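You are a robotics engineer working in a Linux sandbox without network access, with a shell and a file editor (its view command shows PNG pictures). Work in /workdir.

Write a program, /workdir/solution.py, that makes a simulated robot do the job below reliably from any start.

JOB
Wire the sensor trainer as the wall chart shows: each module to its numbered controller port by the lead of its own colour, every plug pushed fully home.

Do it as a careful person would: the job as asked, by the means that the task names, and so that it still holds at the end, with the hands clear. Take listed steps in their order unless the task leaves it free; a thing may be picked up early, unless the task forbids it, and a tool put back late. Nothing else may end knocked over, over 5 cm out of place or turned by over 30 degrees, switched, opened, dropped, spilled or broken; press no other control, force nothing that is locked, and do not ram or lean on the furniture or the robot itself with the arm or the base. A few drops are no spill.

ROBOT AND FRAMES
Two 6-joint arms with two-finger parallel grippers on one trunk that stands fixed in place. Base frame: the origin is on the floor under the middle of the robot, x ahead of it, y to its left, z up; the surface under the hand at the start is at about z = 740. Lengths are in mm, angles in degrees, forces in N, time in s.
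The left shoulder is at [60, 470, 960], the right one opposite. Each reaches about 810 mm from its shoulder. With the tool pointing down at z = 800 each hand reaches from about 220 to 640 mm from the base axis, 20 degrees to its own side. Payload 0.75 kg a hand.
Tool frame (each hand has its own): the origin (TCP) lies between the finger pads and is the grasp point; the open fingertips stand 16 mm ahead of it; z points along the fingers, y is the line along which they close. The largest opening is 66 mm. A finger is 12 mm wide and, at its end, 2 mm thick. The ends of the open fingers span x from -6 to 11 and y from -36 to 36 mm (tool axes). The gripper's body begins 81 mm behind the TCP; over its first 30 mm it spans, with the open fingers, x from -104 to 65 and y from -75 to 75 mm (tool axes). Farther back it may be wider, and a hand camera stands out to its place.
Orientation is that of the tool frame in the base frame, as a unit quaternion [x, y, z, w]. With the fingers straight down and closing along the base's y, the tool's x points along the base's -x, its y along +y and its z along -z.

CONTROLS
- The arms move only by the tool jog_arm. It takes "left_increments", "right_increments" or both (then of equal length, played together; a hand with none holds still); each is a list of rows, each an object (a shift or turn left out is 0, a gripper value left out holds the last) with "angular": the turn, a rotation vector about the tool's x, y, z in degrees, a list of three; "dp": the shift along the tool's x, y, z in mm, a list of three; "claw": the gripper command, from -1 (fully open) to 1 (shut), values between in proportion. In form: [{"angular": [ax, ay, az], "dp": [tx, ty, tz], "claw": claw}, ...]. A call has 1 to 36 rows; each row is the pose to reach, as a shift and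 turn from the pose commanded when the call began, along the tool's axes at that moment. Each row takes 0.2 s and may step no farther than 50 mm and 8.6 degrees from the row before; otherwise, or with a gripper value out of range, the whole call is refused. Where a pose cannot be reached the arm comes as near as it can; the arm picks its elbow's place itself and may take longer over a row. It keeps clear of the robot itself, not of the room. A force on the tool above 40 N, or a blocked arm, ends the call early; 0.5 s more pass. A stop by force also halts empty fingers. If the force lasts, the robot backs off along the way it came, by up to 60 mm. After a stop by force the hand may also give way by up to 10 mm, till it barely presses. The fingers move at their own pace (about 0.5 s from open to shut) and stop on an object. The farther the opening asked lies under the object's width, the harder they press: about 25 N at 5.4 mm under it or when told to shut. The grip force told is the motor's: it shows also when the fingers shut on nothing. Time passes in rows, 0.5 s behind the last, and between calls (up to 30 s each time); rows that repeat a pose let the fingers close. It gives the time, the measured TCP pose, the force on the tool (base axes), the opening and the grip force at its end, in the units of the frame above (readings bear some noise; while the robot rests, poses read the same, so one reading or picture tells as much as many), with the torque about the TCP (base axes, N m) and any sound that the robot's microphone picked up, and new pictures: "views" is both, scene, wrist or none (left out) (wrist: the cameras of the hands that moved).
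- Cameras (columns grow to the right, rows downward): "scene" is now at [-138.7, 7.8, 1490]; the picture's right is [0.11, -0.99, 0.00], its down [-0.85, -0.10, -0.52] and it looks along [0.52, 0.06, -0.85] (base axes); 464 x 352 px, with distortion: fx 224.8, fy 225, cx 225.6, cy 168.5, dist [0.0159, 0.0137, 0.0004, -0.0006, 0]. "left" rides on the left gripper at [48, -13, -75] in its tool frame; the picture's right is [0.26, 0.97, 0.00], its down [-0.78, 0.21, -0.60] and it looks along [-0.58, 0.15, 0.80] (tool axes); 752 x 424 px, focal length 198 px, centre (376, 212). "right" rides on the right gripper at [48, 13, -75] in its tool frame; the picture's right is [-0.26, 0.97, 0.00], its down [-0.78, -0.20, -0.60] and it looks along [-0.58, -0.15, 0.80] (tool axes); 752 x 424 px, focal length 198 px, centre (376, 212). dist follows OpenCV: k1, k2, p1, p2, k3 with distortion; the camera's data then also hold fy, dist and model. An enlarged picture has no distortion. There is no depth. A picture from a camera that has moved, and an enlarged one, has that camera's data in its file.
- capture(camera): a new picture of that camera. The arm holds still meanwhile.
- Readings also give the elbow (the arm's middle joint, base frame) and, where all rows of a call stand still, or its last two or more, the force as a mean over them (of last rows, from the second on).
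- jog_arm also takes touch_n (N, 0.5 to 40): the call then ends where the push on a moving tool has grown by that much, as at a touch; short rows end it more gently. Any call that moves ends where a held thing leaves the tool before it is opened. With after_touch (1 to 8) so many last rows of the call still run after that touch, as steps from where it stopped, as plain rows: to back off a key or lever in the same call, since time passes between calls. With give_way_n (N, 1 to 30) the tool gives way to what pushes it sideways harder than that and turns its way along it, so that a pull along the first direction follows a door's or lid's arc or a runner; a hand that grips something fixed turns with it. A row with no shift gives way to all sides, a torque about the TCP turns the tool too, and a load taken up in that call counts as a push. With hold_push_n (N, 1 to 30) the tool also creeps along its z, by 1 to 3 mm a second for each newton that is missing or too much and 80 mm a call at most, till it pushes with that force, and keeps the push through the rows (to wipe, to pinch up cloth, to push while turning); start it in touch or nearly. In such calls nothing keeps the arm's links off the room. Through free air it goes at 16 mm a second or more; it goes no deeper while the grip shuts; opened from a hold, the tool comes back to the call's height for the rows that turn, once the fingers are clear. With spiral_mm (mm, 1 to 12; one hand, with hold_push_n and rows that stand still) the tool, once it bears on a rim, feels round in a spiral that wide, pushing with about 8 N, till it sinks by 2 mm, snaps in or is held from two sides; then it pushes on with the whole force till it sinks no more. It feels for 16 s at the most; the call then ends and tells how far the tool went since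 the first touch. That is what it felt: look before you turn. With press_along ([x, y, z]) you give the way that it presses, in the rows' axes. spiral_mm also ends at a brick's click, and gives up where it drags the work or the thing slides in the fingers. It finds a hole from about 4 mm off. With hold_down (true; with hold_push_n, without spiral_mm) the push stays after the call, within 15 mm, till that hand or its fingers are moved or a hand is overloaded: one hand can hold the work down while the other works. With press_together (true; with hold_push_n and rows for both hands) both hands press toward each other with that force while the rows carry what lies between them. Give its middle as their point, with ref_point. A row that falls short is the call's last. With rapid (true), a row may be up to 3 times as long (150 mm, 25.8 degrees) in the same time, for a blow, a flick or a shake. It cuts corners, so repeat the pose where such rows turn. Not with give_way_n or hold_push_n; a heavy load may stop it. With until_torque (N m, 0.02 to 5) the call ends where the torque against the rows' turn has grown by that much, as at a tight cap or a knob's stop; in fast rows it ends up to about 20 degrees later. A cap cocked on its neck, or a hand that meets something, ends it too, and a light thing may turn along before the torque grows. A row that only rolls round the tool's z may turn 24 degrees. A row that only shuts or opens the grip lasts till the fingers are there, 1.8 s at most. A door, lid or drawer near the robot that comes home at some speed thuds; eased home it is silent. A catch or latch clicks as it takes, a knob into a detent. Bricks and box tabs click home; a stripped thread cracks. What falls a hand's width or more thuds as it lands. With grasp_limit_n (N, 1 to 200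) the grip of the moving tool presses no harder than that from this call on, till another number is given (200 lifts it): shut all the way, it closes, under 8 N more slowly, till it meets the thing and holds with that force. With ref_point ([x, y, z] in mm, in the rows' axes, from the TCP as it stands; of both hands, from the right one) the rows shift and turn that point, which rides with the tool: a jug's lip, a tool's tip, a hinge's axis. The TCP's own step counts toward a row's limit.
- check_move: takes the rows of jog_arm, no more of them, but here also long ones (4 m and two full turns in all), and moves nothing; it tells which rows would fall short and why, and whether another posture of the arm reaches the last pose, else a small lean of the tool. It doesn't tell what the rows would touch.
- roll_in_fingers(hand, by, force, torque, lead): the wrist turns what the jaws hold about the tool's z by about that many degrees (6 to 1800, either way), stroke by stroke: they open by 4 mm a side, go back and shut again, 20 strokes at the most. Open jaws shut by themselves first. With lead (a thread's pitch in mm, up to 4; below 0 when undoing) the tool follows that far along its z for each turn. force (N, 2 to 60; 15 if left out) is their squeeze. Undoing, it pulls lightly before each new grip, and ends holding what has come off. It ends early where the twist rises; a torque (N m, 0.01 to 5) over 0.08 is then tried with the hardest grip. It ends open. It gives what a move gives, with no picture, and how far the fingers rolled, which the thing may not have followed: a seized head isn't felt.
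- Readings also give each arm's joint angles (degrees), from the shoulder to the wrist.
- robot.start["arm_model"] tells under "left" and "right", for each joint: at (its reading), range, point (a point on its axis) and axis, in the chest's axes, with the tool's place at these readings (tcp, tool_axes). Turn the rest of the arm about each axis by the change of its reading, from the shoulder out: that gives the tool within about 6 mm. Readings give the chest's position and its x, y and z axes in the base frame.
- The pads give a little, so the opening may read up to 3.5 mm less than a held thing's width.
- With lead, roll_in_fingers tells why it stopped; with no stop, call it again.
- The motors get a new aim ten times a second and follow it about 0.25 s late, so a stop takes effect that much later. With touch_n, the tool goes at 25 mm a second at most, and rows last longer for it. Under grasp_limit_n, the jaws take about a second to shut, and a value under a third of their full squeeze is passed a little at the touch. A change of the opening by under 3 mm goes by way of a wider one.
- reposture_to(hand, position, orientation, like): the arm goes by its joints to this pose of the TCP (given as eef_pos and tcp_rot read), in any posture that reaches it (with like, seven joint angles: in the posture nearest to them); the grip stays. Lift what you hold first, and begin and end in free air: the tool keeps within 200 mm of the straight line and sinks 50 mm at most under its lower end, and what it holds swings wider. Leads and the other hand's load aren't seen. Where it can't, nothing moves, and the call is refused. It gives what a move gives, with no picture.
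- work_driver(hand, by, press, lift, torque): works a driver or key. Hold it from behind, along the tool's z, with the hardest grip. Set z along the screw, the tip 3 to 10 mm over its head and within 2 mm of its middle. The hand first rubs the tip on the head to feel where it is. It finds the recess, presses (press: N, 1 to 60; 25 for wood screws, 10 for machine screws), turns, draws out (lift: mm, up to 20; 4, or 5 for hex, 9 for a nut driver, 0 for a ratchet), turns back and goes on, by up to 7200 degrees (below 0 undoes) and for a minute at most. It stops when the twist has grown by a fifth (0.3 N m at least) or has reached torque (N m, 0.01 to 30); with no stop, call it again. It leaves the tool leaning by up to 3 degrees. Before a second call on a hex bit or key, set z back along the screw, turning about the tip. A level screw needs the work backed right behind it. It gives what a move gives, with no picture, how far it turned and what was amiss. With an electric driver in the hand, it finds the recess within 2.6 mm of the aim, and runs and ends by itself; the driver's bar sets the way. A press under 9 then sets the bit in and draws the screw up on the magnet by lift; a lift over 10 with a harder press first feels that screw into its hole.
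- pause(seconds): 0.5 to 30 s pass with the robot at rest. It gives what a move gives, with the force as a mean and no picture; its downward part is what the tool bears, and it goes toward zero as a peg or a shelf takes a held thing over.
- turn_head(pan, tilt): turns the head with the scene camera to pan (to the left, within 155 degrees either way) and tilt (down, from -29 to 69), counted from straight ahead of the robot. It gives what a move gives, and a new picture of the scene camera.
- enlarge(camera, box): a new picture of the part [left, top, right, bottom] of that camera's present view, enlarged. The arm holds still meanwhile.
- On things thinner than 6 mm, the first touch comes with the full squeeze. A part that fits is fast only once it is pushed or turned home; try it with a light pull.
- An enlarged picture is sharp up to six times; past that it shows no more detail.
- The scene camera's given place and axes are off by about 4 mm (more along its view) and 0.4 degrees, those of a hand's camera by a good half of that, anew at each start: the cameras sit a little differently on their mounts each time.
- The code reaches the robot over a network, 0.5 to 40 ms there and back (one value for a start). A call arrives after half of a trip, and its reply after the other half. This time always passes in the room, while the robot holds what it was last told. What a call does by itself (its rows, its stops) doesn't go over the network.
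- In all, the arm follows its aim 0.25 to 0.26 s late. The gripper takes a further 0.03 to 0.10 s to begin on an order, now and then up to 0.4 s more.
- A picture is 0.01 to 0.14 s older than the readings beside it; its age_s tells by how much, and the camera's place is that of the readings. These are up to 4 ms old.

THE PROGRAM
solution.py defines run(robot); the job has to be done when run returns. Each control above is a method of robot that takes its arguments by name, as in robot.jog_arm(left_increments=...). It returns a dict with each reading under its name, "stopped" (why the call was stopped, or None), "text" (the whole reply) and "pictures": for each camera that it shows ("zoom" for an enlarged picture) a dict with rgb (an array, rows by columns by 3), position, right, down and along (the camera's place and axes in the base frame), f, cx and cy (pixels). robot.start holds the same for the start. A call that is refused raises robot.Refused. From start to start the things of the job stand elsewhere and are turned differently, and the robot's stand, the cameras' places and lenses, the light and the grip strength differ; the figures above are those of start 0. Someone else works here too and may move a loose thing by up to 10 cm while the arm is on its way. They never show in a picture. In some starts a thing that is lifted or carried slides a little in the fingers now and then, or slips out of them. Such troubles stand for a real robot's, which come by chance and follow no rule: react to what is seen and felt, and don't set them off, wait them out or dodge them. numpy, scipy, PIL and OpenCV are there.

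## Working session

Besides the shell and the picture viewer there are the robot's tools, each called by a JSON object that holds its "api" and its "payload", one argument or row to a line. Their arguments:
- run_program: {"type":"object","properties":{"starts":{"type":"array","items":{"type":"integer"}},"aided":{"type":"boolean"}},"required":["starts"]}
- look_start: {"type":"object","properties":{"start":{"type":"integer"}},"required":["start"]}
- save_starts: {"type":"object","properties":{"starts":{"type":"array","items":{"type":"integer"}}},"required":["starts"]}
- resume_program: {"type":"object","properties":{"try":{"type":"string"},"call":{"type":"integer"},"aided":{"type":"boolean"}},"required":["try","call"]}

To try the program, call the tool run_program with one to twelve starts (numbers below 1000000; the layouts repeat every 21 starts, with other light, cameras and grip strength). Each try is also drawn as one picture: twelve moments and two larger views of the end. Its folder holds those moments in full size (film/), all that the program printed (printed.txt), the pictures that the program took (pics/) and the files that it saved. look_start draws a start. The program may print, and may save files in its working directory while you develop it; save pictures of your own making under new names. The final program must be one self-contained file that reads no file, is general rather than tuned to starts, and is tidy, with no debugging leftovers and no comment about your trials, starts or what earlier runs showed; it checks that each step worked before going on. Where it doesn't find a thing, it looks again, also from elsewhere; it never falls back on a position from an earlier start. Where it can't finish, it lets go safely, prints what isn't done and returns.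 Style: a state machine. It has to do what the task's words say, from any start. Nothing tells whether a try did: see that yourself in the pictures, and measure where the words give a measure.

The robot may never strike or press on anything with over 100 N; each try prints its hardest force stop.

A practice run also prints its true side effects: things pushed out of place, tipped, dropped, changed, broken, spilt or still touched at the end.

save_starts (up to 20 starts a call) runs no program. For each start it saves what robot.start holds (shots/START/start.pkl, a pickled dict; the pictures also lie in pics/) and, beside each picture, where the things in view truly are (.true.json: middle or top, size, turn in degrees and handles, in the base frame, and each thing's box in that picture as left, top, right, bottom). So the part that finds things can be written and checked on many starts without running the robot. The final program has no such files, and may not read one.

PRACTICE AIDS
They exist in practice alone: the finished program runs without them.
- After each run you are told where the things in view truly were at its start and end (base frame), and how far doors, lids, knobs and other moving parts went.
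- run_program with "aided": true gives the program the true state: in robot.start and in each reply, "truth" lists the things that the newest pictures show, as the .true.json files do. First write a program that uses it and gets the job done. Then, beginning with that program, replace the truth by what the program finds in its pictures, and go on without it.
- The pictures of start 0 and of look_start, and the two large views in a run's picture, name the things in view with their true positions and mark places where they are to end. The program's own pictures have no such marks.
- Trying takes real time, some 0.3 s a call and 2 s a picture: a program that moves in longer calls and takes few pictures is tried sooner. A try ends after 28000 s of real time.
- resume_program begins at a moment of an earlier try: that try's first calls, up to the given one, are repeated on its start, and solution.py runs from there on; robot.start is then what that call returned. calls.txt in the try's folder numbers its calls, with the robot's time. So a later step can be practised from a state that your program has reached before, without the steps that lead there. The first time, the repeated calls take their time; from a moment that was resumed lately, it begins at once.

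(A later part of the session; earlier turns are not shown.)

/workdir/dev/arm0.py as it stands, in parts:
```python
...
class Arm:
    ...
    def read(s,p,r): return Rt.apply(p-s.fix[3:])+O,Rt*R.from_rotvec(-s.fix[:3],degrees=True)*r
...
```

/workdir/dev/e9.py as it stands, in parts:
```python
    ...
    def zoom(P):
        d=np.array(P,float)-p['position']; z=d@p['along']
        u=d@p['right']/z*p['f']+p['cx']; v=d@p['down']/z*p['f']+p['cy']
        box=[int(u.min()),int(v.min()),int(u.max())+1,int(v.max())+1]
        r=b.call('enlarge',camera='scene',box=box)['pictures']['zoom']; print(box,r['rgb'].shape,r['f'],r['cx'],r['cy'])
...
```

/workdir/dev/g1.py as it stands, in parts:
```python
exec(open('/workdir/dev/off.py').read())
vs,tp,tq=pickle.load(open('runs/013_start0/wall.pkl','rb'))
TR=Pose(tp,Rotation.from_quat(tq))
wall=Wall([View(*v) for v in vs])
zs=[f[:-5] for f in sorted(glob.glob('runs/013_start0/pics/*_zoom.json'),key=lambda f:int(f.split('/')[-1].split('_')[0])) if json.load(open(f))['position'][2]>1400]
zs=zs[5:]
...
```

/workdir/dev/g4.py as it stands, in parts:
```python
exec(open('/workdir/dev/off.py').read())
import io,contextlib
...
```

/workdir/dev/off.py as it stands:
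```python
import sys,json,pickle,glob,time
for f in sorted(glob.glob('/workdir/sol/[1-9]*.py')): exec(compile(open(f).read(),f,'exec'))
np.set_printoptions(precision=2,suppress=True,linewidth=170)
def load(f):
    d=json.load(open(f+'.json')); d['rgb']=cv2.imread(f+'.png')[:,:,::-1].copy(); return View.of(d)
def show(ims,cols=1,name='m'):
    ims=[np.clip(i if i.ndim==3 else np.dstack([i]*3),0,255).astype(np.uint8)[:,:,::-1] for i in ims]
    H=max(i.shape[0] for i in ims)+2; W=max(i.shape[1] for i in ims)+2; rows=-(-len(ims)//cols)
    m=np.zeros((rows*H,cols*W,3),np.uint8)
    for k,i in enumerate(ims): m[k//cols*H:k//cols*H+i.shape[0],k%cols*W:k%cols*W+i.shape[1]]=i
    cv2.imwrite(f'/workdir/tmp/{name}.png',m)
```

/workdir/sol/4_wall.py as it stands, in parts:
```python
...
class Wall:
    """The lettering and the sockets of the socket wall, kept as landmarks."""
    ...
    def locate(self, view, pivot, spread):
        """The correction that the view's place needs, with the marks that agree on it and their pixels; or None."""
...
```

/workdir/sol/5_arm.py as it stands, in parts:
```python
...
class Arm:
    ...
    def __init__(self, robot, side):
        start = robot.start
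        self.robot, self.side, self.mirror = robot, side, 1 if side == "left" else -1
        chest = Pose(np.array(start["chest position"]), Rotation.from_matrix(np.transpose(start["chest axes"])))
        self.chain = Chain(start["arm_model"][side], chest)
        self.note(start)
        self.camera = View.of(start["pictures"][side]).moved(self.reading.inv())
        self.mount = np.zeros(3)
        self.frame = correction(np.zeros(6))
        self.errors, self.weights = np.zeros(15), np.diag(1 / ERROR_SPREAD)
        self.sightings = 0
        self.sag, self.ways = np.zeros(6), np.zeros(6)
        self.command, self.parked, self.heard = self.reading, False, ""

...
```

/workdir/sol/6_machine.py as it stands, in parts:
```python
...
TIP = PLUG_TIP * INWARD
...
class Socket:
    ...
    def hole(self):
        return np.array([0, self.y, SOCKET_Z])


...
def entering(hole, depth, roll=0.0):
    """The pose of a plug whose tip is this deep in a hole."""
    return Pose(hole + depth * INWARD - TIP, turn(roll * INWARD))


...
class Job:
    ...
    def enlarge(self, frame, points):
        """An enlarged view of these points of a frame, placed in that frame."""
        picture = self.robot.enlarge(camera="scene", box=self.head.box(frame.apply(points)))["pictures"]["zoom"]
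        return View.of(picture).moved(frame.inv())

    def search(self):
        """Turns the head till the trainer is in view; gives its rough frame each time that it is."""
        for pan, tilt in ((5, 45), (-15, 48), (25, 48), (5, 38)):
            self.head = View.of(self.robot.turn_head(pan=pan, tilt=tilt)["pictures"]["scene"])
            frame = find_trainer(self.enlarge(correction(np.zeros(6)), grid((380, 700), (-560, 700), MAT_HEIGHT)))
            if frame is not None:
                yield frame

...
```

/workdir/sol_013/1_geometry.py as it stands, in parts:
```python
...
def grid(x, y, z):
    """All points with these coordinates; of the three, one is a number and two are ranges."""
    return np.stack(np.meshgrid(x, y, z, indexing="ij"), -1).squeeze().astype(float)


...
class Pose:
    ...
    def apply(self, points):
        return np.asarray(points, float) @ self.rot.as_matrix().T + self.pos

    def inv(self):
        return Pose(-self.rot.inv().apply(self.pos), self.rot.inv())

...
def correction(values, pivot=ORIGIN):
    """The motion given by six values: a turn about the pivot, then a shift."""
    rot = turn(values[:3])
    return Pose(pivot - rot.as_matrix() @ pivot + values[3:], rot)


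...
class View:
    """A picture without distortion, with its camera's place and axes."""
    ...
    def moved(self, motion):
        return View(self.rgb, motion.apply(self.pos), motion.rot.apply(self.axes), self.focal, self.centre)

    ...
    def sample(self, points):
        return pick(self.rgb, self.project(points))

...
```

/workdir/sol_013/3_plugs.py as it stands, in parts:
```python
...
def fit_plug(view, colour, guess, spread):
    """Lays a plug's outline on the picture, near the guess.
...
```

View /workdir/runs/015_start0/film.png

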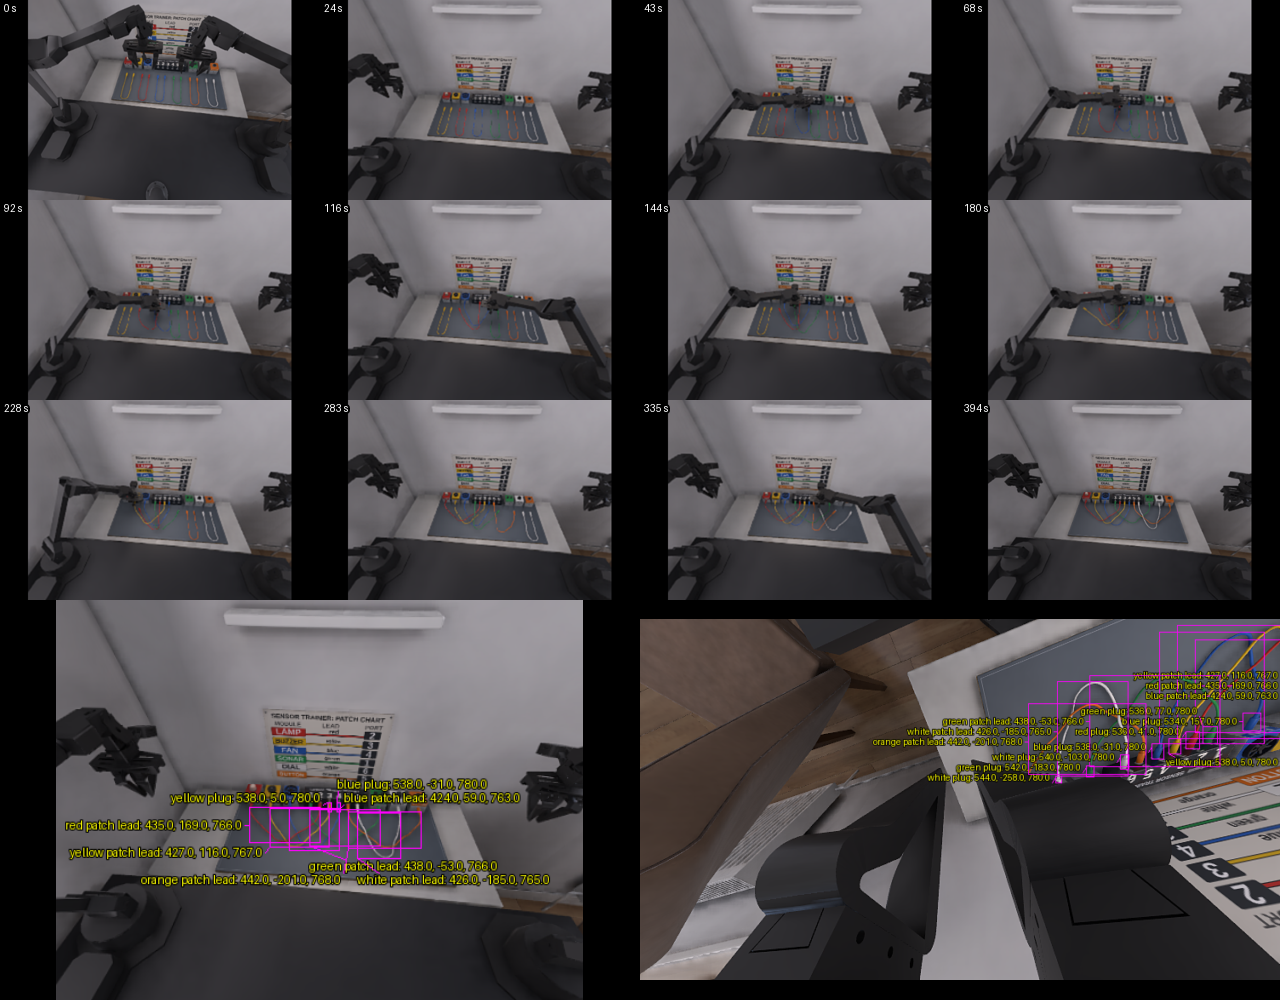

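```bash
cd /workdir; cat > dev/sum.py <<'E'
import sys,re,glob
for d in sys.argv[1:]:
    L=open(d+'/printed.txt').read().split('\n')
    print('==',d)
    cur=''
    for l in L:
        m=re.match(r'(\d+) ([A-Z_]+) ([\d.]+)',l)
        if m:
            if m[2] in('LAY_DOWN','BACK_OFF','CALIBRATE','REPORT'): cur+=' **'+m[2]+'@'+m[1]
            if m[2]=='APPROACH': cur+=' @%s t=%s'%(m[1],m[3])
        elif l.startswith('  task'):
            if cur: print(cur)
            m=re.search(r"colour='(\w+)'.*y=(-?\d+), w.*tries=(\d+)\) \[(.*)\] (\w+) (\d+) effort (.*)",l)
            p=m[4].split(); cur='%s %.0f>%s #%s %s%s e%s'%(m[1][:3],float(p[1]),m[2],m[3],m[5][0].upper(),m[6],m[7])
        elif l.startswith('   plug'): cur+=' p'+l.split()[1]
        elif l.startswith('   heel'): cur+=' heel(%s)'%','.join('%.1f'%float(x) for x in l.split('[')[1].strip(']').split())
        elif l.startswith('   held'): cur+=' h%s/%s'%(l.split()[1],re.search(r'tilt (\S+)',l)[1])
        elif l.startswith('   seating'): cur+=' r'+l.split()[2]
        elif l.startswith('   hole'): cur+=' hole(%s)'%('None' if 'None' in l else ','.join('%.1f'%float(x) for x in l.split('[')[1].split(']')[0].split()[1:]))
        elif l.startswith('   creep -2'): cur+=' c'+l.split()[-1]
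        elif l.startswith('   mouth'): cur+=' m'+re.search(r'across (\S+)',l)[1]
        elif l.startswith('   entered'): cur+=' IN(%s)'%','.join('%.1f'%float(x) for x in l.split('[')[1].strip(']').split())
        elif l.startswith('   push'): cur+=' P%s:%.1f'%(l.split()[1],float(l.split('[')[1].split()[0]))
        elif l.startswith('   heard'): cur+=' <'+l[9:].replace('stopped None','').strip()[:80]+'>'
        elif l.startswith('Not done') or l.startswith('The robot') or 'Traceback' in l: cur+='\n'+l
    print(cur)
    print([l for l in L if l.startswith('  seat')][-1:])
E
python3 dev/sum.py runs/015_start0 runs/015_start8; head -42 runs/015_start0/printed.txt | cut -c1-250
```

```text
== runs/015_start0
 **CALIBRATE@10
blu 33>-18 #1 L27 e8.2 @26 t=24.0 p0.87 p0.84 heel(-1.4,-1.2,2.0) h0.76/29.2 r-30 h0.76/28.2 hole(0.1,0.1) c1.25 c0.35 m1.33 IN(3.7,-1.7,0.4) <snap> P8:13.7
red 151>54 #1 L22 e0.7 @54 t=56.4 p0.90 p0.84 heel(0.4,-1.6,2.6) h0.68/26.6 r-10 h0.70/26.5 hole(-0.2,0.3) c0.78 m0.28 IN(4.2,-0.6,0.2) P8:8.6 <snap> P13:12.1
blu 87>170 #1 L22 e0.0 @79 t=85.2 p0.84 p0.79 heel(-1.0,-0.3,2.6) h0.75/23.4 r0 h0.67/24.8 hole(0.0,0.5) c0.34 m1.09 IN(4.8,-0.1,0.1) <snap> P8:13.6
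gre -33>90 #1 R22 e25.0 @103 t=111.6 p0.86 p0.87 heel(-2.2,0.5,3.0) h0.64/18.8 r0 **LAY_DOWN@111
gre 26>90 #2 L22 e0.0 @117 t=132.1 p0.87 p0.77 heel(-2.4,1.2,3.0) h0.73/20.3 r0 h0.66/21.0 hole(0.1,0.4) c1.05 m1.10 IN(3.8,-0.2,0.1) P8:9.3 <snap> P13:13.6
yel 269>18 #1 L22 e3.0 @142 t=161.6 p0.89 p0.78 heel(0.9,-1.5,2.8) h0.70/23.5 r-20 h0.72/23.3 hole(-0.1,-0.0) c1.58 c1.27 c0.94 m0.52 IN(4.7,-0.4,1.2) P8:13.3 <snap> P13:14.9
yel 319>245 #1 L22 e0.0 @175 t=200.0 p0.82 p0.79 heel(-1.2,1.4,1.9) h0.60/23.7 r0 h0.63/23.9 hole(0.2,0.3) c1.12 c0.81 m0.69 IN(4.7,0.2,0.0) <snap> P8:13.8
red 205>320 #1 L22 e0.0 @203 t=231.2 p0.84 p0.81 heel(-0.2,-0.3,2.2) h0.68/27.4 r0 h0.68/26.7 hole(0.4,0.5) c0.90 m0.39 IN(4.4,-0.1,0.6) <snap> P8:14.5
ora -151>-54 #1 R22 e0.2 @227 t=257.1 p0.86 p0.79 heel(1.4,0.7,2.4) h0.55/25.3 r0 h0.58/23.5 hole(1.3,2.4) c0.85 m0.81 IN(5.5,0.2,0.5) <snap> P8:13.0
gre -85>-170 #1 R22 e0.0 @251 t=283.5 p0.84 p0.83 heel(-0.3,0.9,2.2) h0.59/27.1 r0 h0.56/27.9 hole(0.7,1.2) c0.22 m0.88 IN(3.9,0.8,0.6) P8:7.8 P13:11.4 <snap> P18:16.5
whi -269>-90 #1 R22 e0.0 @277 t=313.7 p0.92 p0.80 heel(1.0,-1.0,1.9) h0.67/24.4 r0 h0.71/23.9 hole(0.9,1.8) c0.44 m0.90 IN(6.0,0.3,1.0) <snap> P8:12.8
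whi -322>-245 #1 R22 e0.0 @301 t=339.9 p0.89 p0.86 heel(0.2,2.3,2.1) p0.80 heel(1.0,0.5,2.1) h0.65/25.8 r0 h0.65/27.3 hole(0.5,0.8) c0.71 m0.96 IN(5.3,0.6,0.7) <snap> P8:11.8
ora -204>-320 #1 R22 e0.0 @327 t=367.4 p0.87 p0.82 heel(-0.7,1.2,2.4) h0.63/21.2 r0 h0.59/22.1 hole(0.5,0.9) c0.98 m0.69 IN(3.0,0.2,0.4) <snap> P8:13.8 **REPORT@351
['  seat 320 True 14.2 0.57;  seat 54 True 13.4 0.72;  seat -320 True 13.8 0.72;  seat -54 True 12.7 0.80;  seat 245 True 13.3 0.61;  seat 18 True 13.9 0.77;  seat -170 True 13.9 0.60;  seat 90 True 13.9 0.63;  seat 170 True 13.6 0.58;  seat -18 True 13.4 0.73;  seat -245 True 13.9 0.86;  seat -90 True 14.8 0.81;']
== runs/015_start8
 **CALIBRATE@10
blu 33>-18 #1 L22 e0.0 @26 t=24.2 p0.90 p0.81 heel(0.2,-1.4,2.6) h0.77/22.3 r0 h0.76/22.0 hole(0.2,-0.0) c1.58 c1.16 c0.81 m1.69 IN(1.8,-1.3,-1.9) **BACK_OFF@51 h0.76/22.7 hole(0.4,-0.3) c1.86 c0.32 m0.40 IN(6.6,0.4,0.1) P8:12.8 <snap> P13:15.2
red 151>54 #1 L22 e0.2 @71 t=73.6 p0.93 p0.76 heel(1.3,-1.0,2.6) h0.74/23.5 r0 h0.79/22.7 hole(-0.0,-0.2) c0.67 m1.38 IN(4.8,0.6,0.4) <snap> P8:14.1
blu 86>170 #1 L22 e0.0 @95 t=99.4 p0.86 p0.83 heel(0.6,-0.8,2.9) h0.72/21.6 r0 h0.68/22.5 hole(0.2,0.2) c0.55 m1.19 IN(4.8,0.6,-0.2) <snap> P8:14.3
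gre -33>90 #1 L22 e0.0 @119 t=124.9 p0.86 p0.75 heel(0.8,-2.5,2.8) p0.79 heel(-1.2,-0.8,2.6) h0.77/22.5 r0 h0.73/21.1 hole(-0.1,-0.0) c0.28 m0.32 IN(5.1,0.6,0.9) P8:11.6 <snap> P13:15.4
yel 269>18 #1 L18 e1.2 @146 t=154.5 p0.87 p0.81 heel(-0.0,1.3,2.7) h0.74/17.3 r0 h0.81/17.1 hole(0.0,-0.0) c0.63 m0.99 IN(4.6,0.5,0.1) P8:12.6 <snap> P13:14.8
yel 320>245 #1 L22 e0.0 @171 t=183.7 p0.89 p0.81 heel(0.5,-0.5,1.9) h0.75/23.7 r0 h0.67/21.7 hole(0.1,-0.0) c1.34 c0.52 m0.72 IN(3.6,0.6,0.2) P8:13.3 <snap> P13:15.1
red 205>320 #1 L22 e0.0 @200 t=217.3 p0.86 p0.81 heel(0.2,-2.3,2.9) p0.83 heel(-0.4,-1.4,2.7) h0.72/24.0 r0 h0.66/24.0 hole(0.3,0.1) c0.79 m0.61 IN(3.3,0.2,0.8) P8:12.1 <snap> P13:15.0
ora -151>-54 #1 L22 e0.0 @227 t=247.0 p0.88 p0.86 heel(0.2,-3.2,2.6) p0.85 heel(-1.6,-1.6,2.7) h0.72/21.2 r0 h0.74/20.8 hole(-0.2,0.0) c0.58 m1.53 IN(2.2,0.4,-2.0) **BACK_OFF@246 h0.71/21.0 hole(-0.1,-0.1) c1.03 m1.15 IN(3.8,0.8,0.6) P8:12.8 <snap> P13:15.3
gre -85>-170 #1 L27 e2.7 @262 t=287.9 p0.88 p0.87 heel(2.6,-2.9,2.5) p0.76 heel(0.3,-2.1,2.6) h0.67/27.1 r-10 h0.75/27.1 hole(0.1,0.2) c1.29 c0.24 m1.76 IN(7.3,0.6,0.2) P8:11.6 <snap> P13:15.3
whi -269>-90 #1 R22 e25.0 @293 t=325.0 p0.90 p0.86 heel(0.8,0.7,2.2) h0.64/24.7 r0 **LAY_DOWN@301
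whi -321>-245 #1 R22 e0.1 @307 t=346.7 p0.92 p0.88 heel(-0.3,1.1,2.3) h0.64/23.3 r0 h0.63/22.9 hole(-0.1,-0.0) c0.30 m0.44 IN(5.4,-0.0,-0.0) <snap> P8:11.4
ora -205>-320 #1 L27 e26.3 @331 t=374.2 p0.85 p0.78 heel(1.8,-2.4,2.6) p0.77 heel(2.6,-0.7,2.2) p0.77 heel(-1.9,-0.3,2.4) h0.65/27.8 r-30 **LAY_DOWN@343
ora -181>-320 #2 R22 e1.0 @349 t=398.4 p0.83 p0.86 heel(-1.8,1.5,2.9) h0.64/21.7 r0 h0.53/22.9 hole(0.1,-0.2) c0.60 m0.70 IN(4.3,0.1,-0.1) <snap> P8:13.5
whi -206>-90 #2 L27 e2.8 @373 t=426.2 p0.91 p0.88 heel(-0.7,-1.3,2.1) h0.64/26.9 r0 h0.71/26.8 hole(0.1,0.2) c0.89 m0.11 IN(5.1,0.6,0.3) <snap> P8:13.8 **REPORT@398
['  seat 320 True 14.0 0.65;  seat 54 True 12.8 0.70;  seat -320 True 13.3 0.70;  seat -54 True 14.0 0.75;  seat 245 True 13.8 0.61;  seat 18 True 13.9 0.71;  seat -170 True 14.0 0.67;  seat 90 True 13.9 0.68;  seat 170 True 13.3 0.59;  seat -18 True 13.7 0.67;  seat -245 True 12.6 0.88;  seat -90 True 14.3 0.78;']
0 STUDY 0
mount [ 2.81 -0.86 -4.76]
mount [ 0.08 -0.91  4.48]
holes 12 [ 0.08 -0.01  0.29 -5.5  -1.49  6.25] 0.17887449539500722
chart ['red', 'yellow', 'blue', 'green', 'white', 'orange'] [2 3 4 1 6 5] [0.99 0.99 0.99 0.99 0.95 0.9 ] [0.55 0.58 0.08 0.36 0.64 0.7 ]
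10 CALIBRATE 5.4
   11 move left [-65.56 158.99 114.3 ] err [-0.56 -1.01 -0.7 ] [-0.08  0.55 -0.26] F [-4.6  5.3 -0.1] gap 66.0
   locate 19 19 19 [-2.28  0.35 -0.02 -2.63 -7.75  1.55]
   learn left cost 7 slop [ 0.  0.  0.  0.  0. -0.] jump [-2.71 -7.75  1.48] [ 0.23 -0.17 -0.07  1.84 -1.27 -0.23 -0.43  0.73 -0.11  0.05  0.02  0.    0.03  0.05 -0.  ]
   13 move left [-65.96  17.67 117.9 ] err [-0.96 -2.33  2.9 ] [-0.19 -0.06 -0.52] F [-6.9 10.8 -0.7] gap 66.0
   locate 29 29 29 [-0.08 -0.31 -0.07  0.39  0.17 -0.18]
   learn left cost 9 slop [ 0.04 -0.04  0.02 -0.03  0.06 -0.01] jump [ 0.44  0.11 -0.14] [-0.05 -0.22 -0.08  1.79 -1.44 -0.51 -2.67 -0.71 -0.77  0.05 -0.03  0.01  0.21  0.    0.09]
   15 move left [-64.25 301.58 114.44] err [ 0.75  1.58 -0.56] [ 0.09 -0.17  0.42] F [ 6.3 -3.5 -2.8] gap 66.0
   locate 15 13 13 [ 0.01  0.06  0.03  0.81 -0.4  -0.23]
   learn left cost 6 slop [-0.01 -0.01 -0.01 -0.07 -0.18  0.11] jump [ 0.67 -0.17 -0.22] [ 0.15 -0.3  -0.03  1.78 -1.29 -0.31 -0.73  0.36 -1.18  0.08 -0.09  0.01  0.31 -0.18  0.1 ]
   18 move right [ -65.25 -140.04  115.1 ] err [-0.25 -0.04  0.1 ] [0.05 0.21 0.24] F [-5.4 -3.7  1. ] gap 66.0
   locate 15 15 15 [ 3.99  1.52 -4.42 -4.92 -9.34  1.34]
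   learn right cost 7 slop [-0.01  0.    0.    0.   -0.01 -0.  ] jump [-4.99 -9.33  1.29] [-1.1  -0.65  0.52  3.61 -0.86  2.01 -4.18 -7.63  0.04 -0.11  0.01  0.04  0.2  -0.49 -0.11]
   20 move right [-65.93  20.03 118.11] err [-0.93  0.03  3.11] [ 0.31 -0.04  0.15] F [ -6.4 -10.    0.1] gap 66.0
   locate 31 30 30 [ 0.7  -0.62  0.07  0.59  1.3   4.05]
   learn right cost 25 slop [-0.23 -0.07  0.02 -0.06  0.04 -0.09] jump [0.69 1.29 4.01] [ -0.6   -3.17   1.82   3.43  -0.21   2.32   1.02  -6.98 -14.87  -0.1    0.03   0.04  -0.1   -0.82   0.93]
   22 move right [ -63.85 -301.59  115.5 ] err [ 1.15 -1.59  0.5 ] [-0.01  0.04 -0.45] F [ 7.   4.4 -1.4] gap 66.0
   locate 14 13 13 [-0.1   0.61 -0.21  2.05 -0.5   3.36]
   learn right cost 13 slop [ 0.04  0.02  0.05 -0.22 -0.18 -0.31] jump [ 1.49 -0.47  2.25] [-0.47 -2.44  1.69  3.36 -1.06  2.64  0.16 -7.76 -8.3   0.23  0.32  0.06 -0.54 -3.02  1.35]
24 SURVEY 24.0
   locate 18 18 18 [-0.   -0.   -0.03 -0.08  0.1   0.41]
   locate 20 20 20 [ 0.03  0.03  0.01  0.19  0.03 -0.06]
  plugs [('blue', -70, 33, 0, 1.25), ('yellow', -70, 321, 0, 1.25), ('blue', -70, 85, 0, 1.24), ('yellow', -70, 269, 0, 1.23), ('red', -70, 203, 0, 1.23), ('red', -70, 151, 0, 1.22), ('orange', -70, -203, 0, 1.24), ('white', -69, -321, 0, 1.23), ('or

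26 CHOOSE 24.0
  task Socket(colour='blue', name='port 4', y=-18, wired=False, half_in=None, tries=1) [-69.92  32.94   6.  ] left 27 effort 8.2
26 APPROACH 24.0 blue port 4
   27 move left [-91.86  33.58  65.19] err [-2.02  0.64  1.94] [-0.17  0.03 -0.1 ] F [ 0.6 -1.   2.1] gap 17.9
   locate 12 12 12 [ 0.21  0.01  0.08  0.89 -0.47 -0.16]
   learn left cost 10 slop [-0.09  0.01  0.05 -0.15 -0.17  0.17] jump [ 0.68 -0.17  0.01] [-0.15 -0.29 -0.32  1.99 -0.95 -0.78 -2.02 -1.33 -1.81  0.13 -0.16  0.02  0.89 -0.39  0.44]
   plug 0.87 [-71.08  33.16   5.87] [1. 0. 0.] moved [-1.16  0.22 -0.13]
29 GRASP 28.7 blue port 4
   30 settle left [-77.96  31.49  19.6 ] err [-0.93 -1.65  2.5 ] [-0.34  0.04  0.1 ] F [-7.2  7.5  4.5] gap 18.2 [-0.11  0.23  0.06 -0.24 -0.08 -0.09]
   plug 0.84 [-71.91  32.49   6.87] [ 1.  0. -0.] moved [-0.83 -0.67  1.  ]
   heel off [-1.4  -1.16  1.99]
   33 move left [-76.51  30.59  50.64] err [-0.16 -1.11  2.86] [-0.26  0.   -0.04] F [ 2.7 -4.8 -2.8] gap 10.8
   held 0.76 [ 0.15  0.33 13.21] tilt 29.2 yaw 0.5 tip [-23.43   0.57  26.37]
```

```bash
cd /workdir; cat > dev/mats.py <<'E'
exec(open('/workdir/dev/off.py').read())
d=sys.argv[1]; lo=int(sys.argv[2]) if len(sys.argv)>2 else 0; hi=int(sys.argv[3]) if len(sys.argv)>3 else 9999
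vs,tp,tq=pickle.load(open(d+'/wall.pkl','rb'))
TR=Pose(tp,Rotation.from_quat(tq))
num=lambda f:int(f.split('/')[-1].split('_')[0])
zs=[f[:-5] for f in sorted(glob.glob(d+'/pics/*_zoom.json'),key=num) if json.load(open(f))['position'][2]>1400][5:]
ims=[]
for a,b in zip(zs,zs[1:]):
    if num(b)-num(a)!=1 or not lo<=num(a)<=hi: continue
    V=[load(f).moved(TR.inv()) for f in(a,b)]
    im=np.hstack([V[0].sample(grid(np.arange(40,-300,-1.4),np.arange(380,0,-1.4),6)),V[1].sample(grid(np.arange(40,-300,-1.4),np.arange(0,-380,-1.4),6))])
    im*=110/np.median(im); im=np.ascontiguousarray(im.clip(0,255).astype(np.uint8)); cv2.putText(im,str(num(a)),(5,235),0,.6,(255,255,255),2); ims.append(im)
show(ims,3)
E
python3 dev/mats.py runs/015_start8; sed -n '/^293 APPROACH/,/^349 APPROACH/p' runs/015_start8/printed.txt | grep -v "creep\|learn" | cut -c1-220 | head -90
```

```text
293 APPROACH 325.0 white port 6
   294 move right [ -88.82 -267.8    62.96] err [-1.25  1.07 -0.17] [-0.09  0.25  0.25] F [-0.4  0.8  2.1] gap 18.3
   locate 3 3 3 [-0.02 -0.08 -0.01  0.03 -0.14  0.09]
   plug 0.90 [ -71.7  -268.6     6.88] [ 1.    0.   -0.01] moved [-2.45  0.27  0.88]
296 GRASP 330.1 white port 6
   297 settle right [ -75.32 -267.84   19.9 ] err [0.59 0.76 1.85] [ 0.14 -0.18 -0.15] F [-4.3 -4.2  4.7] gap 18.5 [-0.04  0.12  0.12  0.09 -0.07 -0.23]
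   plug 0.86 [ -72.07 -268.79    6.39] [ 1.    0.   -0.01] moved [-0.37 -0.19 -0.49]
   heel off [0.79 0.66 2.21]
   300 move right [ -73.09 -266.54   47.34] err [ 1.57  0.49 -0.66] [ 0.02 -0.09 -0.01] F [-0.5  0.1 -4.4] gap 10.6
   held 0.64 [ 2.22 -0.59 12.63] tilt 24.7 yaw -0.7 tip [-22.31  -0.91  23.9 ]
301 CARRY 334.8 white port 6
   seating inf 0
301 LAY_DOWN 334.8 white port 6
   spot [-125. -210.    6.] 8.4
   302 settle right [-130.42 -207.62   20.26] err [-2.16  1.93  0.85] [0.03 0.25 0.05] F [0.1 0.7 3.7] gap 10.6 [-0.23  0.01  0.25 -0.43 -0.34  0.21]
302 RELEASE 341.6 white port 6
   304 move right [-185.28 -207.46  121.72] err [-0.38  0.4  -0.11] [-0.09  0.19 -0.03] F [ 4.7  8.8 -1.8] gap 18.5
304 SURVEY 344.8 white port 6
   locate 15 13 13 [-0.02 -0.   -0.05  0.06  0.01  0.03]
   locate 19 17 17 [ 0.05 -0.   -0.   -0.02 -0.02 -0.01]
  plugs [('orange', -68, -205, -36, 1.24), ('white', -123, -208, 0, 1.19), ('white', -68, -321, 0, 1.16)] [543.49 179.22 751.11]
  seat 320 True 14.0 0.61;  seat 54 True 12.9 0.72;  seat -54 True 14.4 0.72;  seat 245 True 13.9 0.60;  seat 18 True 13.9 0.71;  seat -170 True 14.1 0.52;  seat 90 True 13.8 0.69;  seat 170 True 13.3 0.61;  seat -18 Tru
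307 CHOOSE 346.7
  task Socket(colour='white', name='its module', y=-245, wired=False, half_in=None, tries=1) [ -68.37 -320.87    6.  ] right 22 effort 0.1
307 APPROACH 346.7 white its module
   308 move right [ -87.92 -321.6    62.03] err [-1.22 -0.74 -1.1 ] [0.   0.33 0.37] F [0.7 1.7 2.9] gap 18.5
   locate 7 7 7 [ 0.    0.02  0.   -0.08 -0.14  0.1 ]
   plug 0.92 [ -71.88 -320.71    7.11] [ 1.   -0.01 -0.02] moved [-3.51  0.15  1.11]
310 GRASP 351.4 white its module
   311 settle right [ -76.52 -319.31   19.91] err [-0.53  1.35  1.58] [-0.03 -0.09  0.13] F [-5.6 -4.3  6.1] gap 18.5 [-0.18  0.14  0.08  0.05 -0.19 -0.03]
   plug 0.88 [ -72.2  -320.59    6.49] [ 1.   -0.01  0.  ] moved [-0.32  0.12 -0.62]
   heel off [-0.33  1.08  2.29]
   314 move right [ -75.05 -318.09   47.45] err [ 0.49  0.41 -0.36] [-0.09  0.12 -0.15] F [-0.1  0.4 -5.5] gap 10.6
   held 0.64 [ 1.36 -0.53 12.51] tilt 23.3 yaw -1.0 tip [-23.43  -0.98  23.18]
315 CARRY 356.1 white its module
   seating 0.0 0
   316 settle right [ -44.57 -244.34   39.93] err [ 0.13  0.23 -0.09] [ 0.11  0.07 -0.22] F [-7.2 -7.2  2.1] gap 10.6 [ 0.01 -0.08  0.17 -0.11 -0.1  -0.14]
317 AIM 358.8 white its module
   held 0.63 [ 1.13 -0.61 12.96] tilt 22.9 yaw -0.9 tip [-23.75  -1.05  23.46]
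   hole [ 0.   -0.12 -0.02] tip [-13.3   -0.21   0.19]
318 ENTER 358.8 white its module
   319 settle right [ -38.65 -244.26   45.29] err [-0.38 -0.46  0.27] [ 0.1  -0.05  0.05] F [-8.1 -8.1  1.2] gap 10.6 [ 0.02  0.25 -0.45  0.02  0.32 -0.04]
   mouth [-0.5   0.42  0.61] across 0.44 [-9.2 -8.4  1.4]
   324 press right [ -25.73 -244.97   40.08] err [3.45 0.89 0.21] [ 0.03 -0.51  0.59] F [-1.2  4.7 -2.9] gap 10.6
   entered [ 5.39 -0.03 -0.01]
324 PUSH 366.7 white its module
   heard snap stopped None 
   325 press right [ -19.77 -244.57   40.19] err [-2.65  0.4   0.11] [-0.42 -0.13  0.09] F [-20.9 -10.4   1.3] gap 10.6
   push 8 tip [11.38  0.33  0.17]
326 RELEASE 369.2 white its module
   328 move right [ -74.67 -244.4   143.85] err [-0.65  0.76  1.25] [ 0.28 -0.05  0.05] F [ 7.7  9.2 -2.2] gap 18.5
328 SURVEY 372.3 white its module
   locate 15 13 13 [-0.01 -0.   -0.04 -0.02  0.01  0.03]
   locate 18 16 16 [ 0.04 -0.01  0.   -0.05  0.01 -0.03]
  plugs [('orange', -68, -205, -36, 1.24), ('white', -122, -206, 0, 1.2)] [543.52 179.22 751.11]
  seat 320 True 14.0 0.64;  seat 54 True 12.9 0.68;  seat -54 True 14.3 0.72;  seat 245 True 13.8 0.65;  seat 18 True 13.8 0.73;  seat -170 True 14.0 0.52;  seat 90 True 13.9 0.63;  seat 170 True 13.2 0.63;  seat -18 Tru
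331 CHOOSE 374.2
  task Socket(colour='orange', name='its module', y=-320, wired=False, half_in=None, tries=1) [ -68.41 -204.63    6.  ] left 27 effort 26.3
331 APPROACH 374.2 orange its module
   332 move left [ -85.91 -195.37   64.7 ] err [-1.39 -2.45  1.45] [ 0.43 -0.11 -0.45] F [ 0.5 -1.2  2.8] gap 17.6
   locate 5 5 5 [ 0.28 -0.03  0.   -0.02 -0.01  0.32]
   plug 0.85 [ -69.05 -204.65    6.09] [ 0.82 -0.58  0.01] moved [-0.65 -0.02  0.09]
334 GRASP 379.8 orange its module
   335 settle left [ -74.15 -203.34   20.15] err [-0.16 -2.19  2.88] [ 0.08 -0.37 -0.34] F [-4.9  5.6  4.7] gap 17.6 [-0.21  0.03  0.46  0.31 -0.33  0.08]
   plug 0.78 [ -69.03 -204.28    6.02] [ 0.82 -0.58  0.01] moved [ 0.03  0.36 -0.06]
   heel off [ 1.77 -2.43  2.6 ]
   337 settle left [ -72.58 -202.34   20.22] err [ 1.31 -3.1   4.53] [-0.37 -0.48 -0.4 ] F [-8.8  8.7  6.4] gap 17.6 [-0.07  0.09  0.56 -0.   -0.02  0.37]
   plug 0.77 [ -69.32 -204.12    6.52] [ 0.82 -0.58 -0.  ] moved [-0.29  0.17  0.5 ]
   heel off [ 2.65 -0.65  2.24]
   339 settle left [ -75.76 -199.29   20.39] err [-0.89 -1.94  5.96] [-0.36 -0.62 -0.51] F [-6.7  8.2  7.1] gap 17.6 [-0.21  0.81 -0.64  0.34  0.51  0.06]
   plug 0.77 [ -69.15 -204.03    6.07] [ 0.8 -0.6 -0. ] moved [ 0.17  0.08 -0.45]
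   heel off [-1.88 -0.28  2.37]
   342 move left [ -74.78 -200.09   48.52] err [1.2  0.18 0.53] [-0.05 -0.32  0.2 ] F [ 2.2 -2.3 -4.8] gap 10.6
   held 0.65 [-0.97  0.85 16.06] tilt 27.8 yaw -0.3 tip [-24.85   0.7   28.66]
343 CARRY 388.1 orange its module
   seating inf -30
343 LAY_DOWN 388.1 orange its module
   spot [-100. -180.    6.] 4.6
   344 settle left [-109.28 -180.68   20.4 ] err [-0.93  0.21 -0.35] [ 0.08  0.12 -0.2 ] F [-1.4  1.   4.7] gap 10.8 [-0.04  0.1  -0.24 -0.09  0.1   0.18]
344 RELEASE 393.3 orange its module
   346 move left [-165.11 -181.55  119.24] err [ 0.52 -0.51 -1.81] [-0.16 -0.12 -0.1 ] F [ 4.3 -9.6 -3. ] gap 17.6
346 SURVEY 396.4 orange its module
   locate 15 13 13 [-0.02 -0.   -0.03 -0.   -0.02  0.03]
   locate 18 16 16 [ 0.04 -0.01  0.01  0.03 -0.02 -0.02]
  plugs [('orange', -101, -181, -6, 1.21), ('white', -122, -206, 0, 1.2)] [543.51 179.24 751.11]
  seat 320 True 14.0 0.65;  seat 54 True 12.8 0.70;  seat -320 False 10.0 0.00;  seat -54 True 14.1 0.76;  seat 245 True 14.1 0.58;  seat 18 True 14.0 0.71;  seat -170 True 14.0 0.53;  seat 90 True 13.8 0.68;  seat 170 T
349 CHOOSE 398.4
  task Socket(colour='orange', name='its module', y=-320, wired=False, half_in=None, tries=2) [-101.17 -180.72    6.  ] right 22 effort 1.0
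349 APPROACH 398.4 orange its module
```

View /workdir/tmp/m.png

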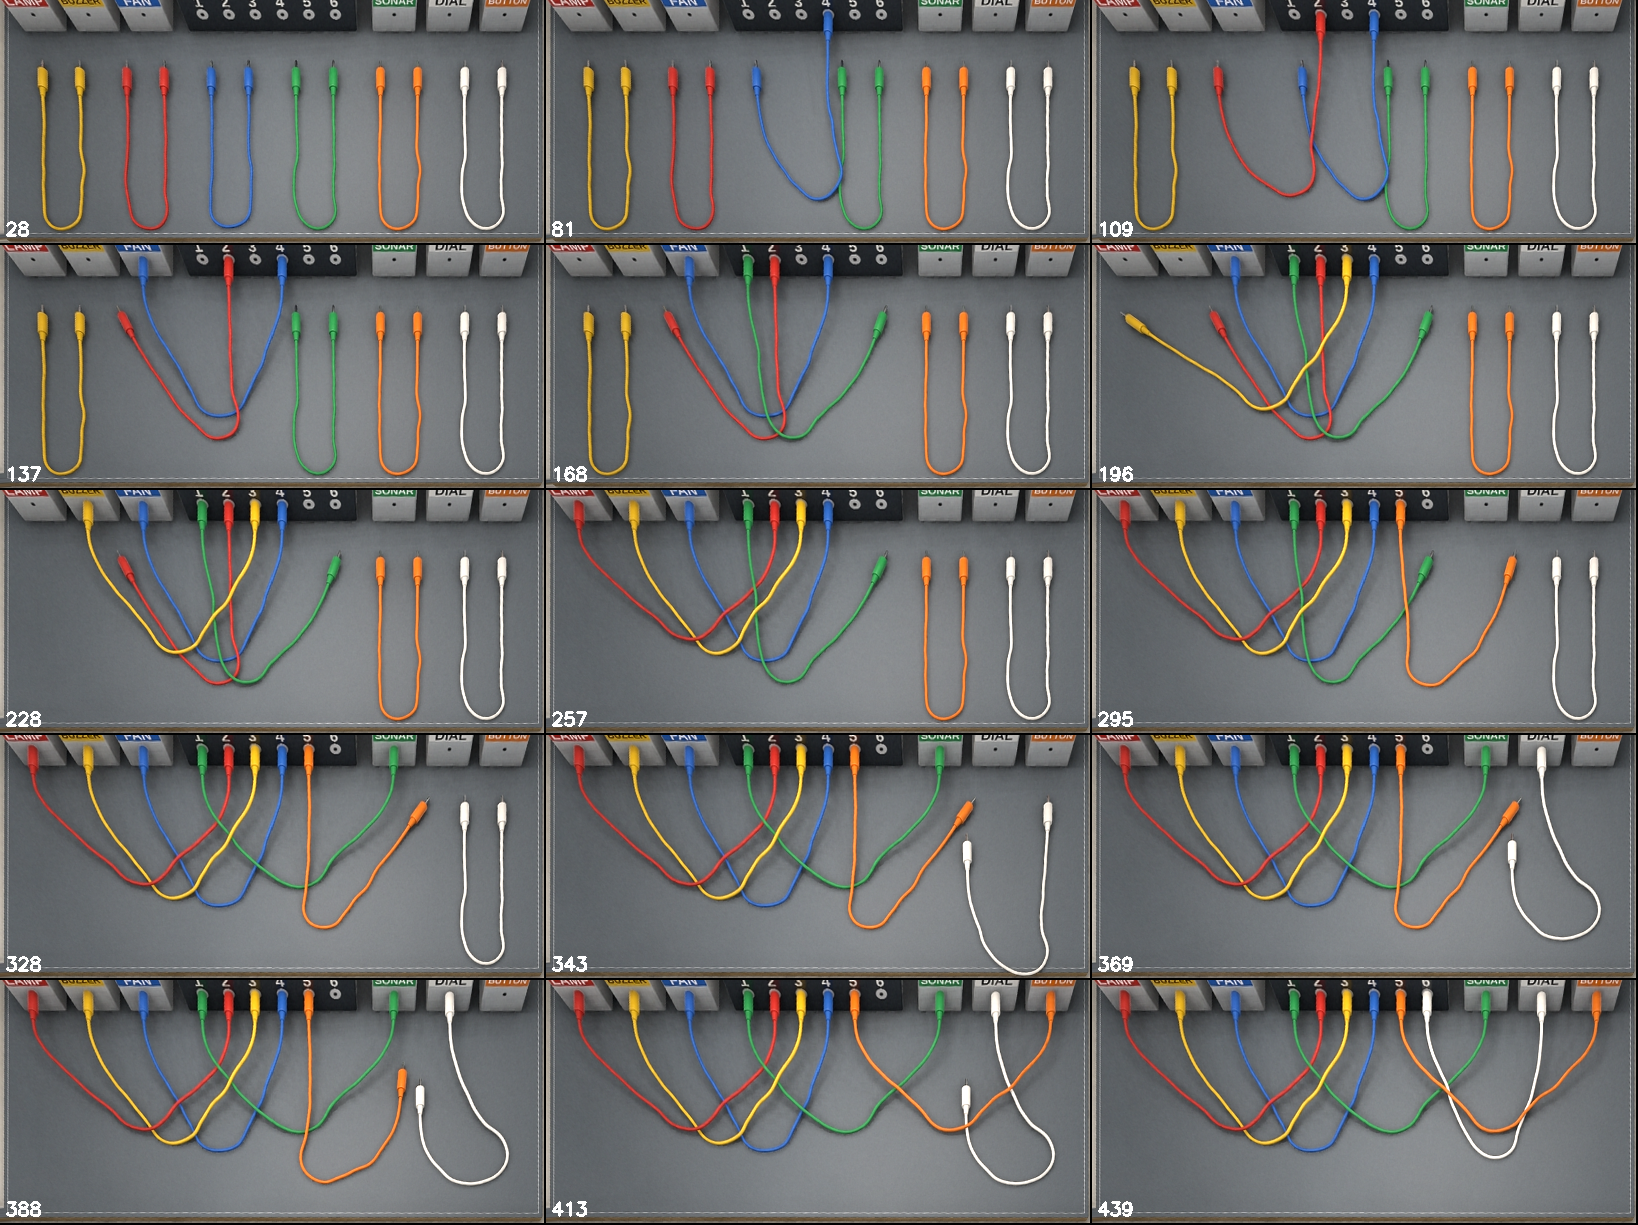

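```bash
cd /workdir; sed -n '/^71 APPROACH/,/^95 APPROACH/p' runs/015_start8/printed.txt | grep -v "creep\|learn" | cut -c1-220 | tail -22; sed -n 86,96p runs/015_start8/calls.txt; cat > dev/e11.py <<'E'
import numpy as np
from scipy.spatial.transform import Rotation
def run(robot):
    np.set_printoptions(precision=2,suppress=True)
    r=robot.start
    R=Rotation.from_quat(r['left_tcp_rot']); d=R.inv().apply([1,0.02,0])
    def go(dp,n=2,**k):
        r=robot.jog_arm(left_increments=[dict(dp=list(dp),**k)]*n)
        print(dp,r['left_eef_pos'],r['left_contact_force'],r.get('heard'),r['stopped'])
        return r
    print(r['left_eef_pos'],r['left_contact_force'])
    for k in range(3): go(2.5*d)
    go(-11*d)
    go(0*d,3,claw=0.45)
    go([0,0,-35]); 
    robot.jog_arm(left_increments=[dict(dp=list(R.inv().apply([-20*k,0,35*k]))) for k in(1,2)])
    robot.reposture_to(hand='left',position=[300,470,1060],orientation=[0,1,0,0])
    import json
    robot.enlarge(camera='scene',box=BOX)
E
python3 - <<'E'
import json,glob
for f in ('109','110'): print(json.load(open(f'/workdir/runs/015_start8/pics/{f}_zoom.json')))
print(json.load(open('/workdir/runs/015_start8/pics/005_scene.json')))
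E
```

```text
81 AIM 84.5 red port 2
   held 0.79 [ 2.    0.85 13.11] tilt 22.7 yaw 0.4 tip [-22.9    1.02  23.53]
   hole [ 0.   -0.02 -0.25] tip [-13.41  -0.78   0.32]
82 ENTER 84.5 red port 2
   83 settle left [-36.46  51.93  45.34] err [ 1.03 -0.12  0.14] [ 0.06  0.09 -0.04] F [-5.5  2.2  2.2] gap 10.8 [ 0.07 -0.14  0.35 -0.25 -0.25  0.38]
   mouth [-0.54  1.04 -0.72] across 1.38 [-5.8  3.6  3.1]
   88 press left [-25.49  53.89  40.76] err [2.89 0.13 0.99] [ 0.24 -0.51 -0.35] F [-5.5 -0.4 -2.3] gap 10.8
   entered [4.85 0.63 0.41]
88 PUSH 91.9 red port 2
   heard snap stopped None 
   89 press left [-16.24  53.51  40.56] err [ 0.09 -0.38 -0.2 ] [ 0.26 -0.13 -0.2 ] F [-16.1   4.3  -0.7] gap 10.8
   push 8 tip [14.12  0.21  0.29]
90 RELEASE 94.2 red port 2
   92 move left [-70.59  54.24 141.02] err [-0.3   1.24 -1.54] [-0.06  0.03  0.38] F [ 5.9 -3.7 -2.1] gap 17.6
92 SURVEY 97.8 red port 2
   locate 19 18 18 [-0.01  0.01 -0.   -0.02  0.06  0.03]
   locate 21 20 20 [ 0.04  0.01 -0.01 -0.04 -0.03 -0.03]
  plugs [('yellow', -70, 321, 0, 1.27), ('yellow', -70, 269, 0, 1.26), ('red', -71, 204, 6, 1.22), ('blue', -70, 86, 4, 1.2), ('orange', -70, -203, 0, 1.23), ('orange', -70, -151, 0, 1.23), ('green', -70, -33, 0, 1.21), 
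  seat 54 True 13.2 0.73;  seat -18 True 13.9 0.64;
95 CHOOSE 99.4
  task Socket(colour='blue', name='its module', y=170, wired=False, half_in=None, tries=1) [-69.89  86.22   6.  ] left 22 effort 0.0
95 APPROACH 99.4 blue its module
86 89.4 s jog_arm
87 90.4 s jog_arm
88 91.9 s jog_arm
89 93.3 s jog_arm
90 94.2 s jog_arm
91 96.0 s jog_arm
92 97.8 s jog_arm
93 99.4 s reposture_to
94 99.4 s enlarge
95 99.7 s enlarge
96 103.2 s jog_arm
{'position': [-125.1, 7.1, 1508.2], 'right': [0.0859, -0.9963, 0.0], 'down': [-0.7045, -0.0607, -0.7071], 'along': [0.7045, 0.0607, -0.7071], 'f': 871.8, 'cx': 535.8, 'cy': 44.4, 'age_s': 0.024}
{'position': [-125.1, 7.1, 1508.2], 'right': [0.0858, -0.9963, 0.0], 'down': [-0.7045, -0.0607, -0.7071], 'along': [0.7045, 0.0607, -0.7072], 'f': 912.1, 'cx': 178.3, 'cy': 17.5, 'age_s': 0.031}
{'position': [-125.1, 7.1, 1508.2], 'right': [0.0858, -0.9963, 0.0], 'down': [-0.7046, -0.0607, -0.707], 'along': [0.7044, 0.0606, -0.7072], 'f': 176.7, 'cx': 225.6, 'cy': 168.5, 'fy': 176.8, 'dist': [0.0159, 0.0137, 0.0004, -0.0006, 0], 'model': 'radial', 'age_s': 0.032}
```

```bash
cd /workdir; sed -i 's/box=BOX/box=[117,159,211,230]/' dev/e11.py; cp dev/e11.py solution.py
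```

```text
(no output)
```

{"api": "resume_program", "payload": {
  "try": "015_start8",
  "call": 89
}}

```text
start 8: the program ran to its end; ended at 102 s after 9 calls; force stops 0; side effects: none; picture: runs/016_start8/film.png
truly, at the start (base frame, mm): red patch lead middle [347.0, 357.0, 754.0]; red plug middle [468.0, 385.0, 758.0], turned -89.0 degrees; red plug middle [469.0, 333.0, 758.0], turned -89.0 degrees; yellow patch lead middle [345.0, 475.0, 754.0]; yellow plug middle [465.0, 503.0, 758.0], turned -89.0 degrees; yellow plug middle [467.0, 451.0, 758.0], turned -89.0 degrees; blue patch lead middle [350.0, 239.0, 754.0]; blue plug middle [471.0, 267.0, 758.0], turned -89.0 degrees; blue plug middle [472.0, 215.0, 758.0], turned -89.0 degrees; green patch lead middle [353.0, 121.0, 754.0]; green plug middle [473.0, 150.0, 758.0], turned -89.0 degrees; green plug middle [474.0, 97.0, 758.0], turned -89.0 degrees; white patch lead middle [358.0, -115.0, 754.0]; white plug middle [478.0, -86.0, 758.0], turned -89.0 degrees; white plug middle [480.0, -138.0, 758.0], turned -89.0 degrees; orange patch lead middle [355.0, 3.0, 754.0]
truly, at the end (base frame, mm): red patch lead middle [385.0, 294.0, 761.0]; red plug middle [468.0, 387.0, 758.0], turned -86.0 degrees; red plug middle [529.0, 238.0, 780.0], turned -90.0 degrees; yellow patch lead middle [345.0, 475.0, 754.0]; yellow plug middle [465.0, 503.0, 758.0], turned -89.0 degrees; yellow plug middle [467.0, 451.0, 758.0], turned -89.0 degrees; blue patch lead middle [386.0, 194.0, 761.0]; blue plug middle [471.0, 268.0, 758.0], turned -87.0 degrees; blue plug middle [531.0, 166.0, 780.0], turned -89.0 degrees; green patch lead middle [353.0, 121.0, 754.0]; green plug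 middle [473.0, 149.0, 758.0], turned -88.0 degrees; green plug middle [474.0, 97.0, 758.0], turned -89.0 degrees; white patch lead middle [358.0, -115.0, 754.0]; white plug middle [478.0, -86.0, 758.0], turned -89.0 degrees; white plug middle [480.0, -138.0, 758.0], turned -89.0 degrees; orange patch lead middle [355.0, 3.0, 754.0]
[525.9, 236.7, 790.8] [-14.7, 3.6, -1.3]
[-2.3  -0.04  0.98] [526.9, 236.6, 790.8] [-19.0, 4.5, 1.3] None None
[-2.3  -0.04  0.98] [527.2, 236.4, 790.7] [-24.8, 8.0, 6.4] None None
[-2.3  -0.04  0.98] [527.7, 236.3, 790.3] [-29.3, 9.3, 9.7] None None
[10.12  0.16 -4.31] [527.3, 236.4, 789.8] [-2.9, -3.3, 2.1] None None
[-0. -0.  0.] [530.2, 240.0, 790.0] [-0.5, -3.3, -1.6] None None
[0, 0, -35] [520.2, 246.3, 820.0] [6.6, -4.4, -3.1] None None
```

```bash
cd /workdir; ls runs/016_start8/pics; cat > dev/g5.py <<'E'
exec(open('/workdir/dev/off.py').read())
vs,tp,tq=pickle.load(open('runs/015_start8/wall.pkl','rb'))
TR=Pose(tp,Rotation.from_quat(tq)); wall=Wall([View(*v) for v in vs])
ims=[]
for f in ['runs/015_start8/pics/109_zoom','runs/015_start8/pics/137_zoom','runs/015_start8/pics/168_zoom','runs/015_start8/pics/439_zoom',sorted(glob.glob('runs/016_start8/pics/*zoom.png'))[-1][:-4]]:
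    v=load(f).moved(TR.inv()); pv=np.array([0,180,0.]); v=v.moved(correction(wall.locate(v,pv,np.array([.2,.2,2,6,6,.5]))[0],pv))
    for c,y in(('red',54),('blue',-18)):
        p,sh=fit_plug(v,c,entering(np.array([0,y,28.]),10),np.array([2,2,5,.3,.3])); print(f,c,p.apply(TIP),p.axis,sh)
    ims.append(v.sample(grid(np.arange(20,-50,-.2),np.arange(110,-40,-.2),28))*1.3)
show(ims,2)
E
python3 dev/g5.py
```

```text
116_zoom.json
116_zoom.png
   locate 19 18 18 [-0.01  0.01  0.02  0.    0.29  0.03]
runs/015_start8/pics/109_zoom red [13.15 54.73 26.16] [ 1.    0.01 -0.07] 0.7557144939737515
runs/015_start8/pics/109_zoom blue [ 13.81 -17.1   24.65] [ 0.99  0.02 -0.12] 0.7026709198485893
   locate 19 17 17 [-0.02 -0.01  0.01 -0.06  0.24  0.01]
runs/015_start8/pics/137_zoom red [13.19 54.83 26.  ] [ 1.    0.02 -0.08] 0.7362346255173783
runs/015_start8/pics/137_zoom blue [ 13.78 -17.23  26.08] [ 1.    0.01 -0.07] 0.6397108937825328
   locate 18 16 16 [-0.    0.01  0.02 -0.03  0.33  0.03]
runs/015_start8/pics/168_zoom red [13.1  54.92 25.58] [ 1.    0.02 -0.09] 0.8035884692519287
runs/015_start8/pics/168_zoom blue [ 13.83 -17.32  24.88] [ 0.99  0.01 -0.12] 0.698778130469243
   locate 15 13 13 [-0.02 -0.    0.02 -0.84  0.25  0.03]
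runs/015_start8/pics/439_zoom red [12.64 54.58 26.66] [ 1.    0.01 -0.05] 0.7223472219082608
runs/015_start8/pics/439_zoom blue [ 13.53 -17.06  25.46] [ 1.    0.02 -0.09] 0.6547661871662227
   locate 19 18 18 [-0.01  0.    0.02 -0.03  0.29  0.  ]
runs/016_start8/pics/116_zoom red [14.35 55.19 24.15] [ 0.99  0.02 -0.14] 0.7157722536237453
runs/016_start8/pics/116_zoom blue [ 13.69 -17.41  25.74] [ 1.    0.01 -0.08] 0.6598950219036134
```

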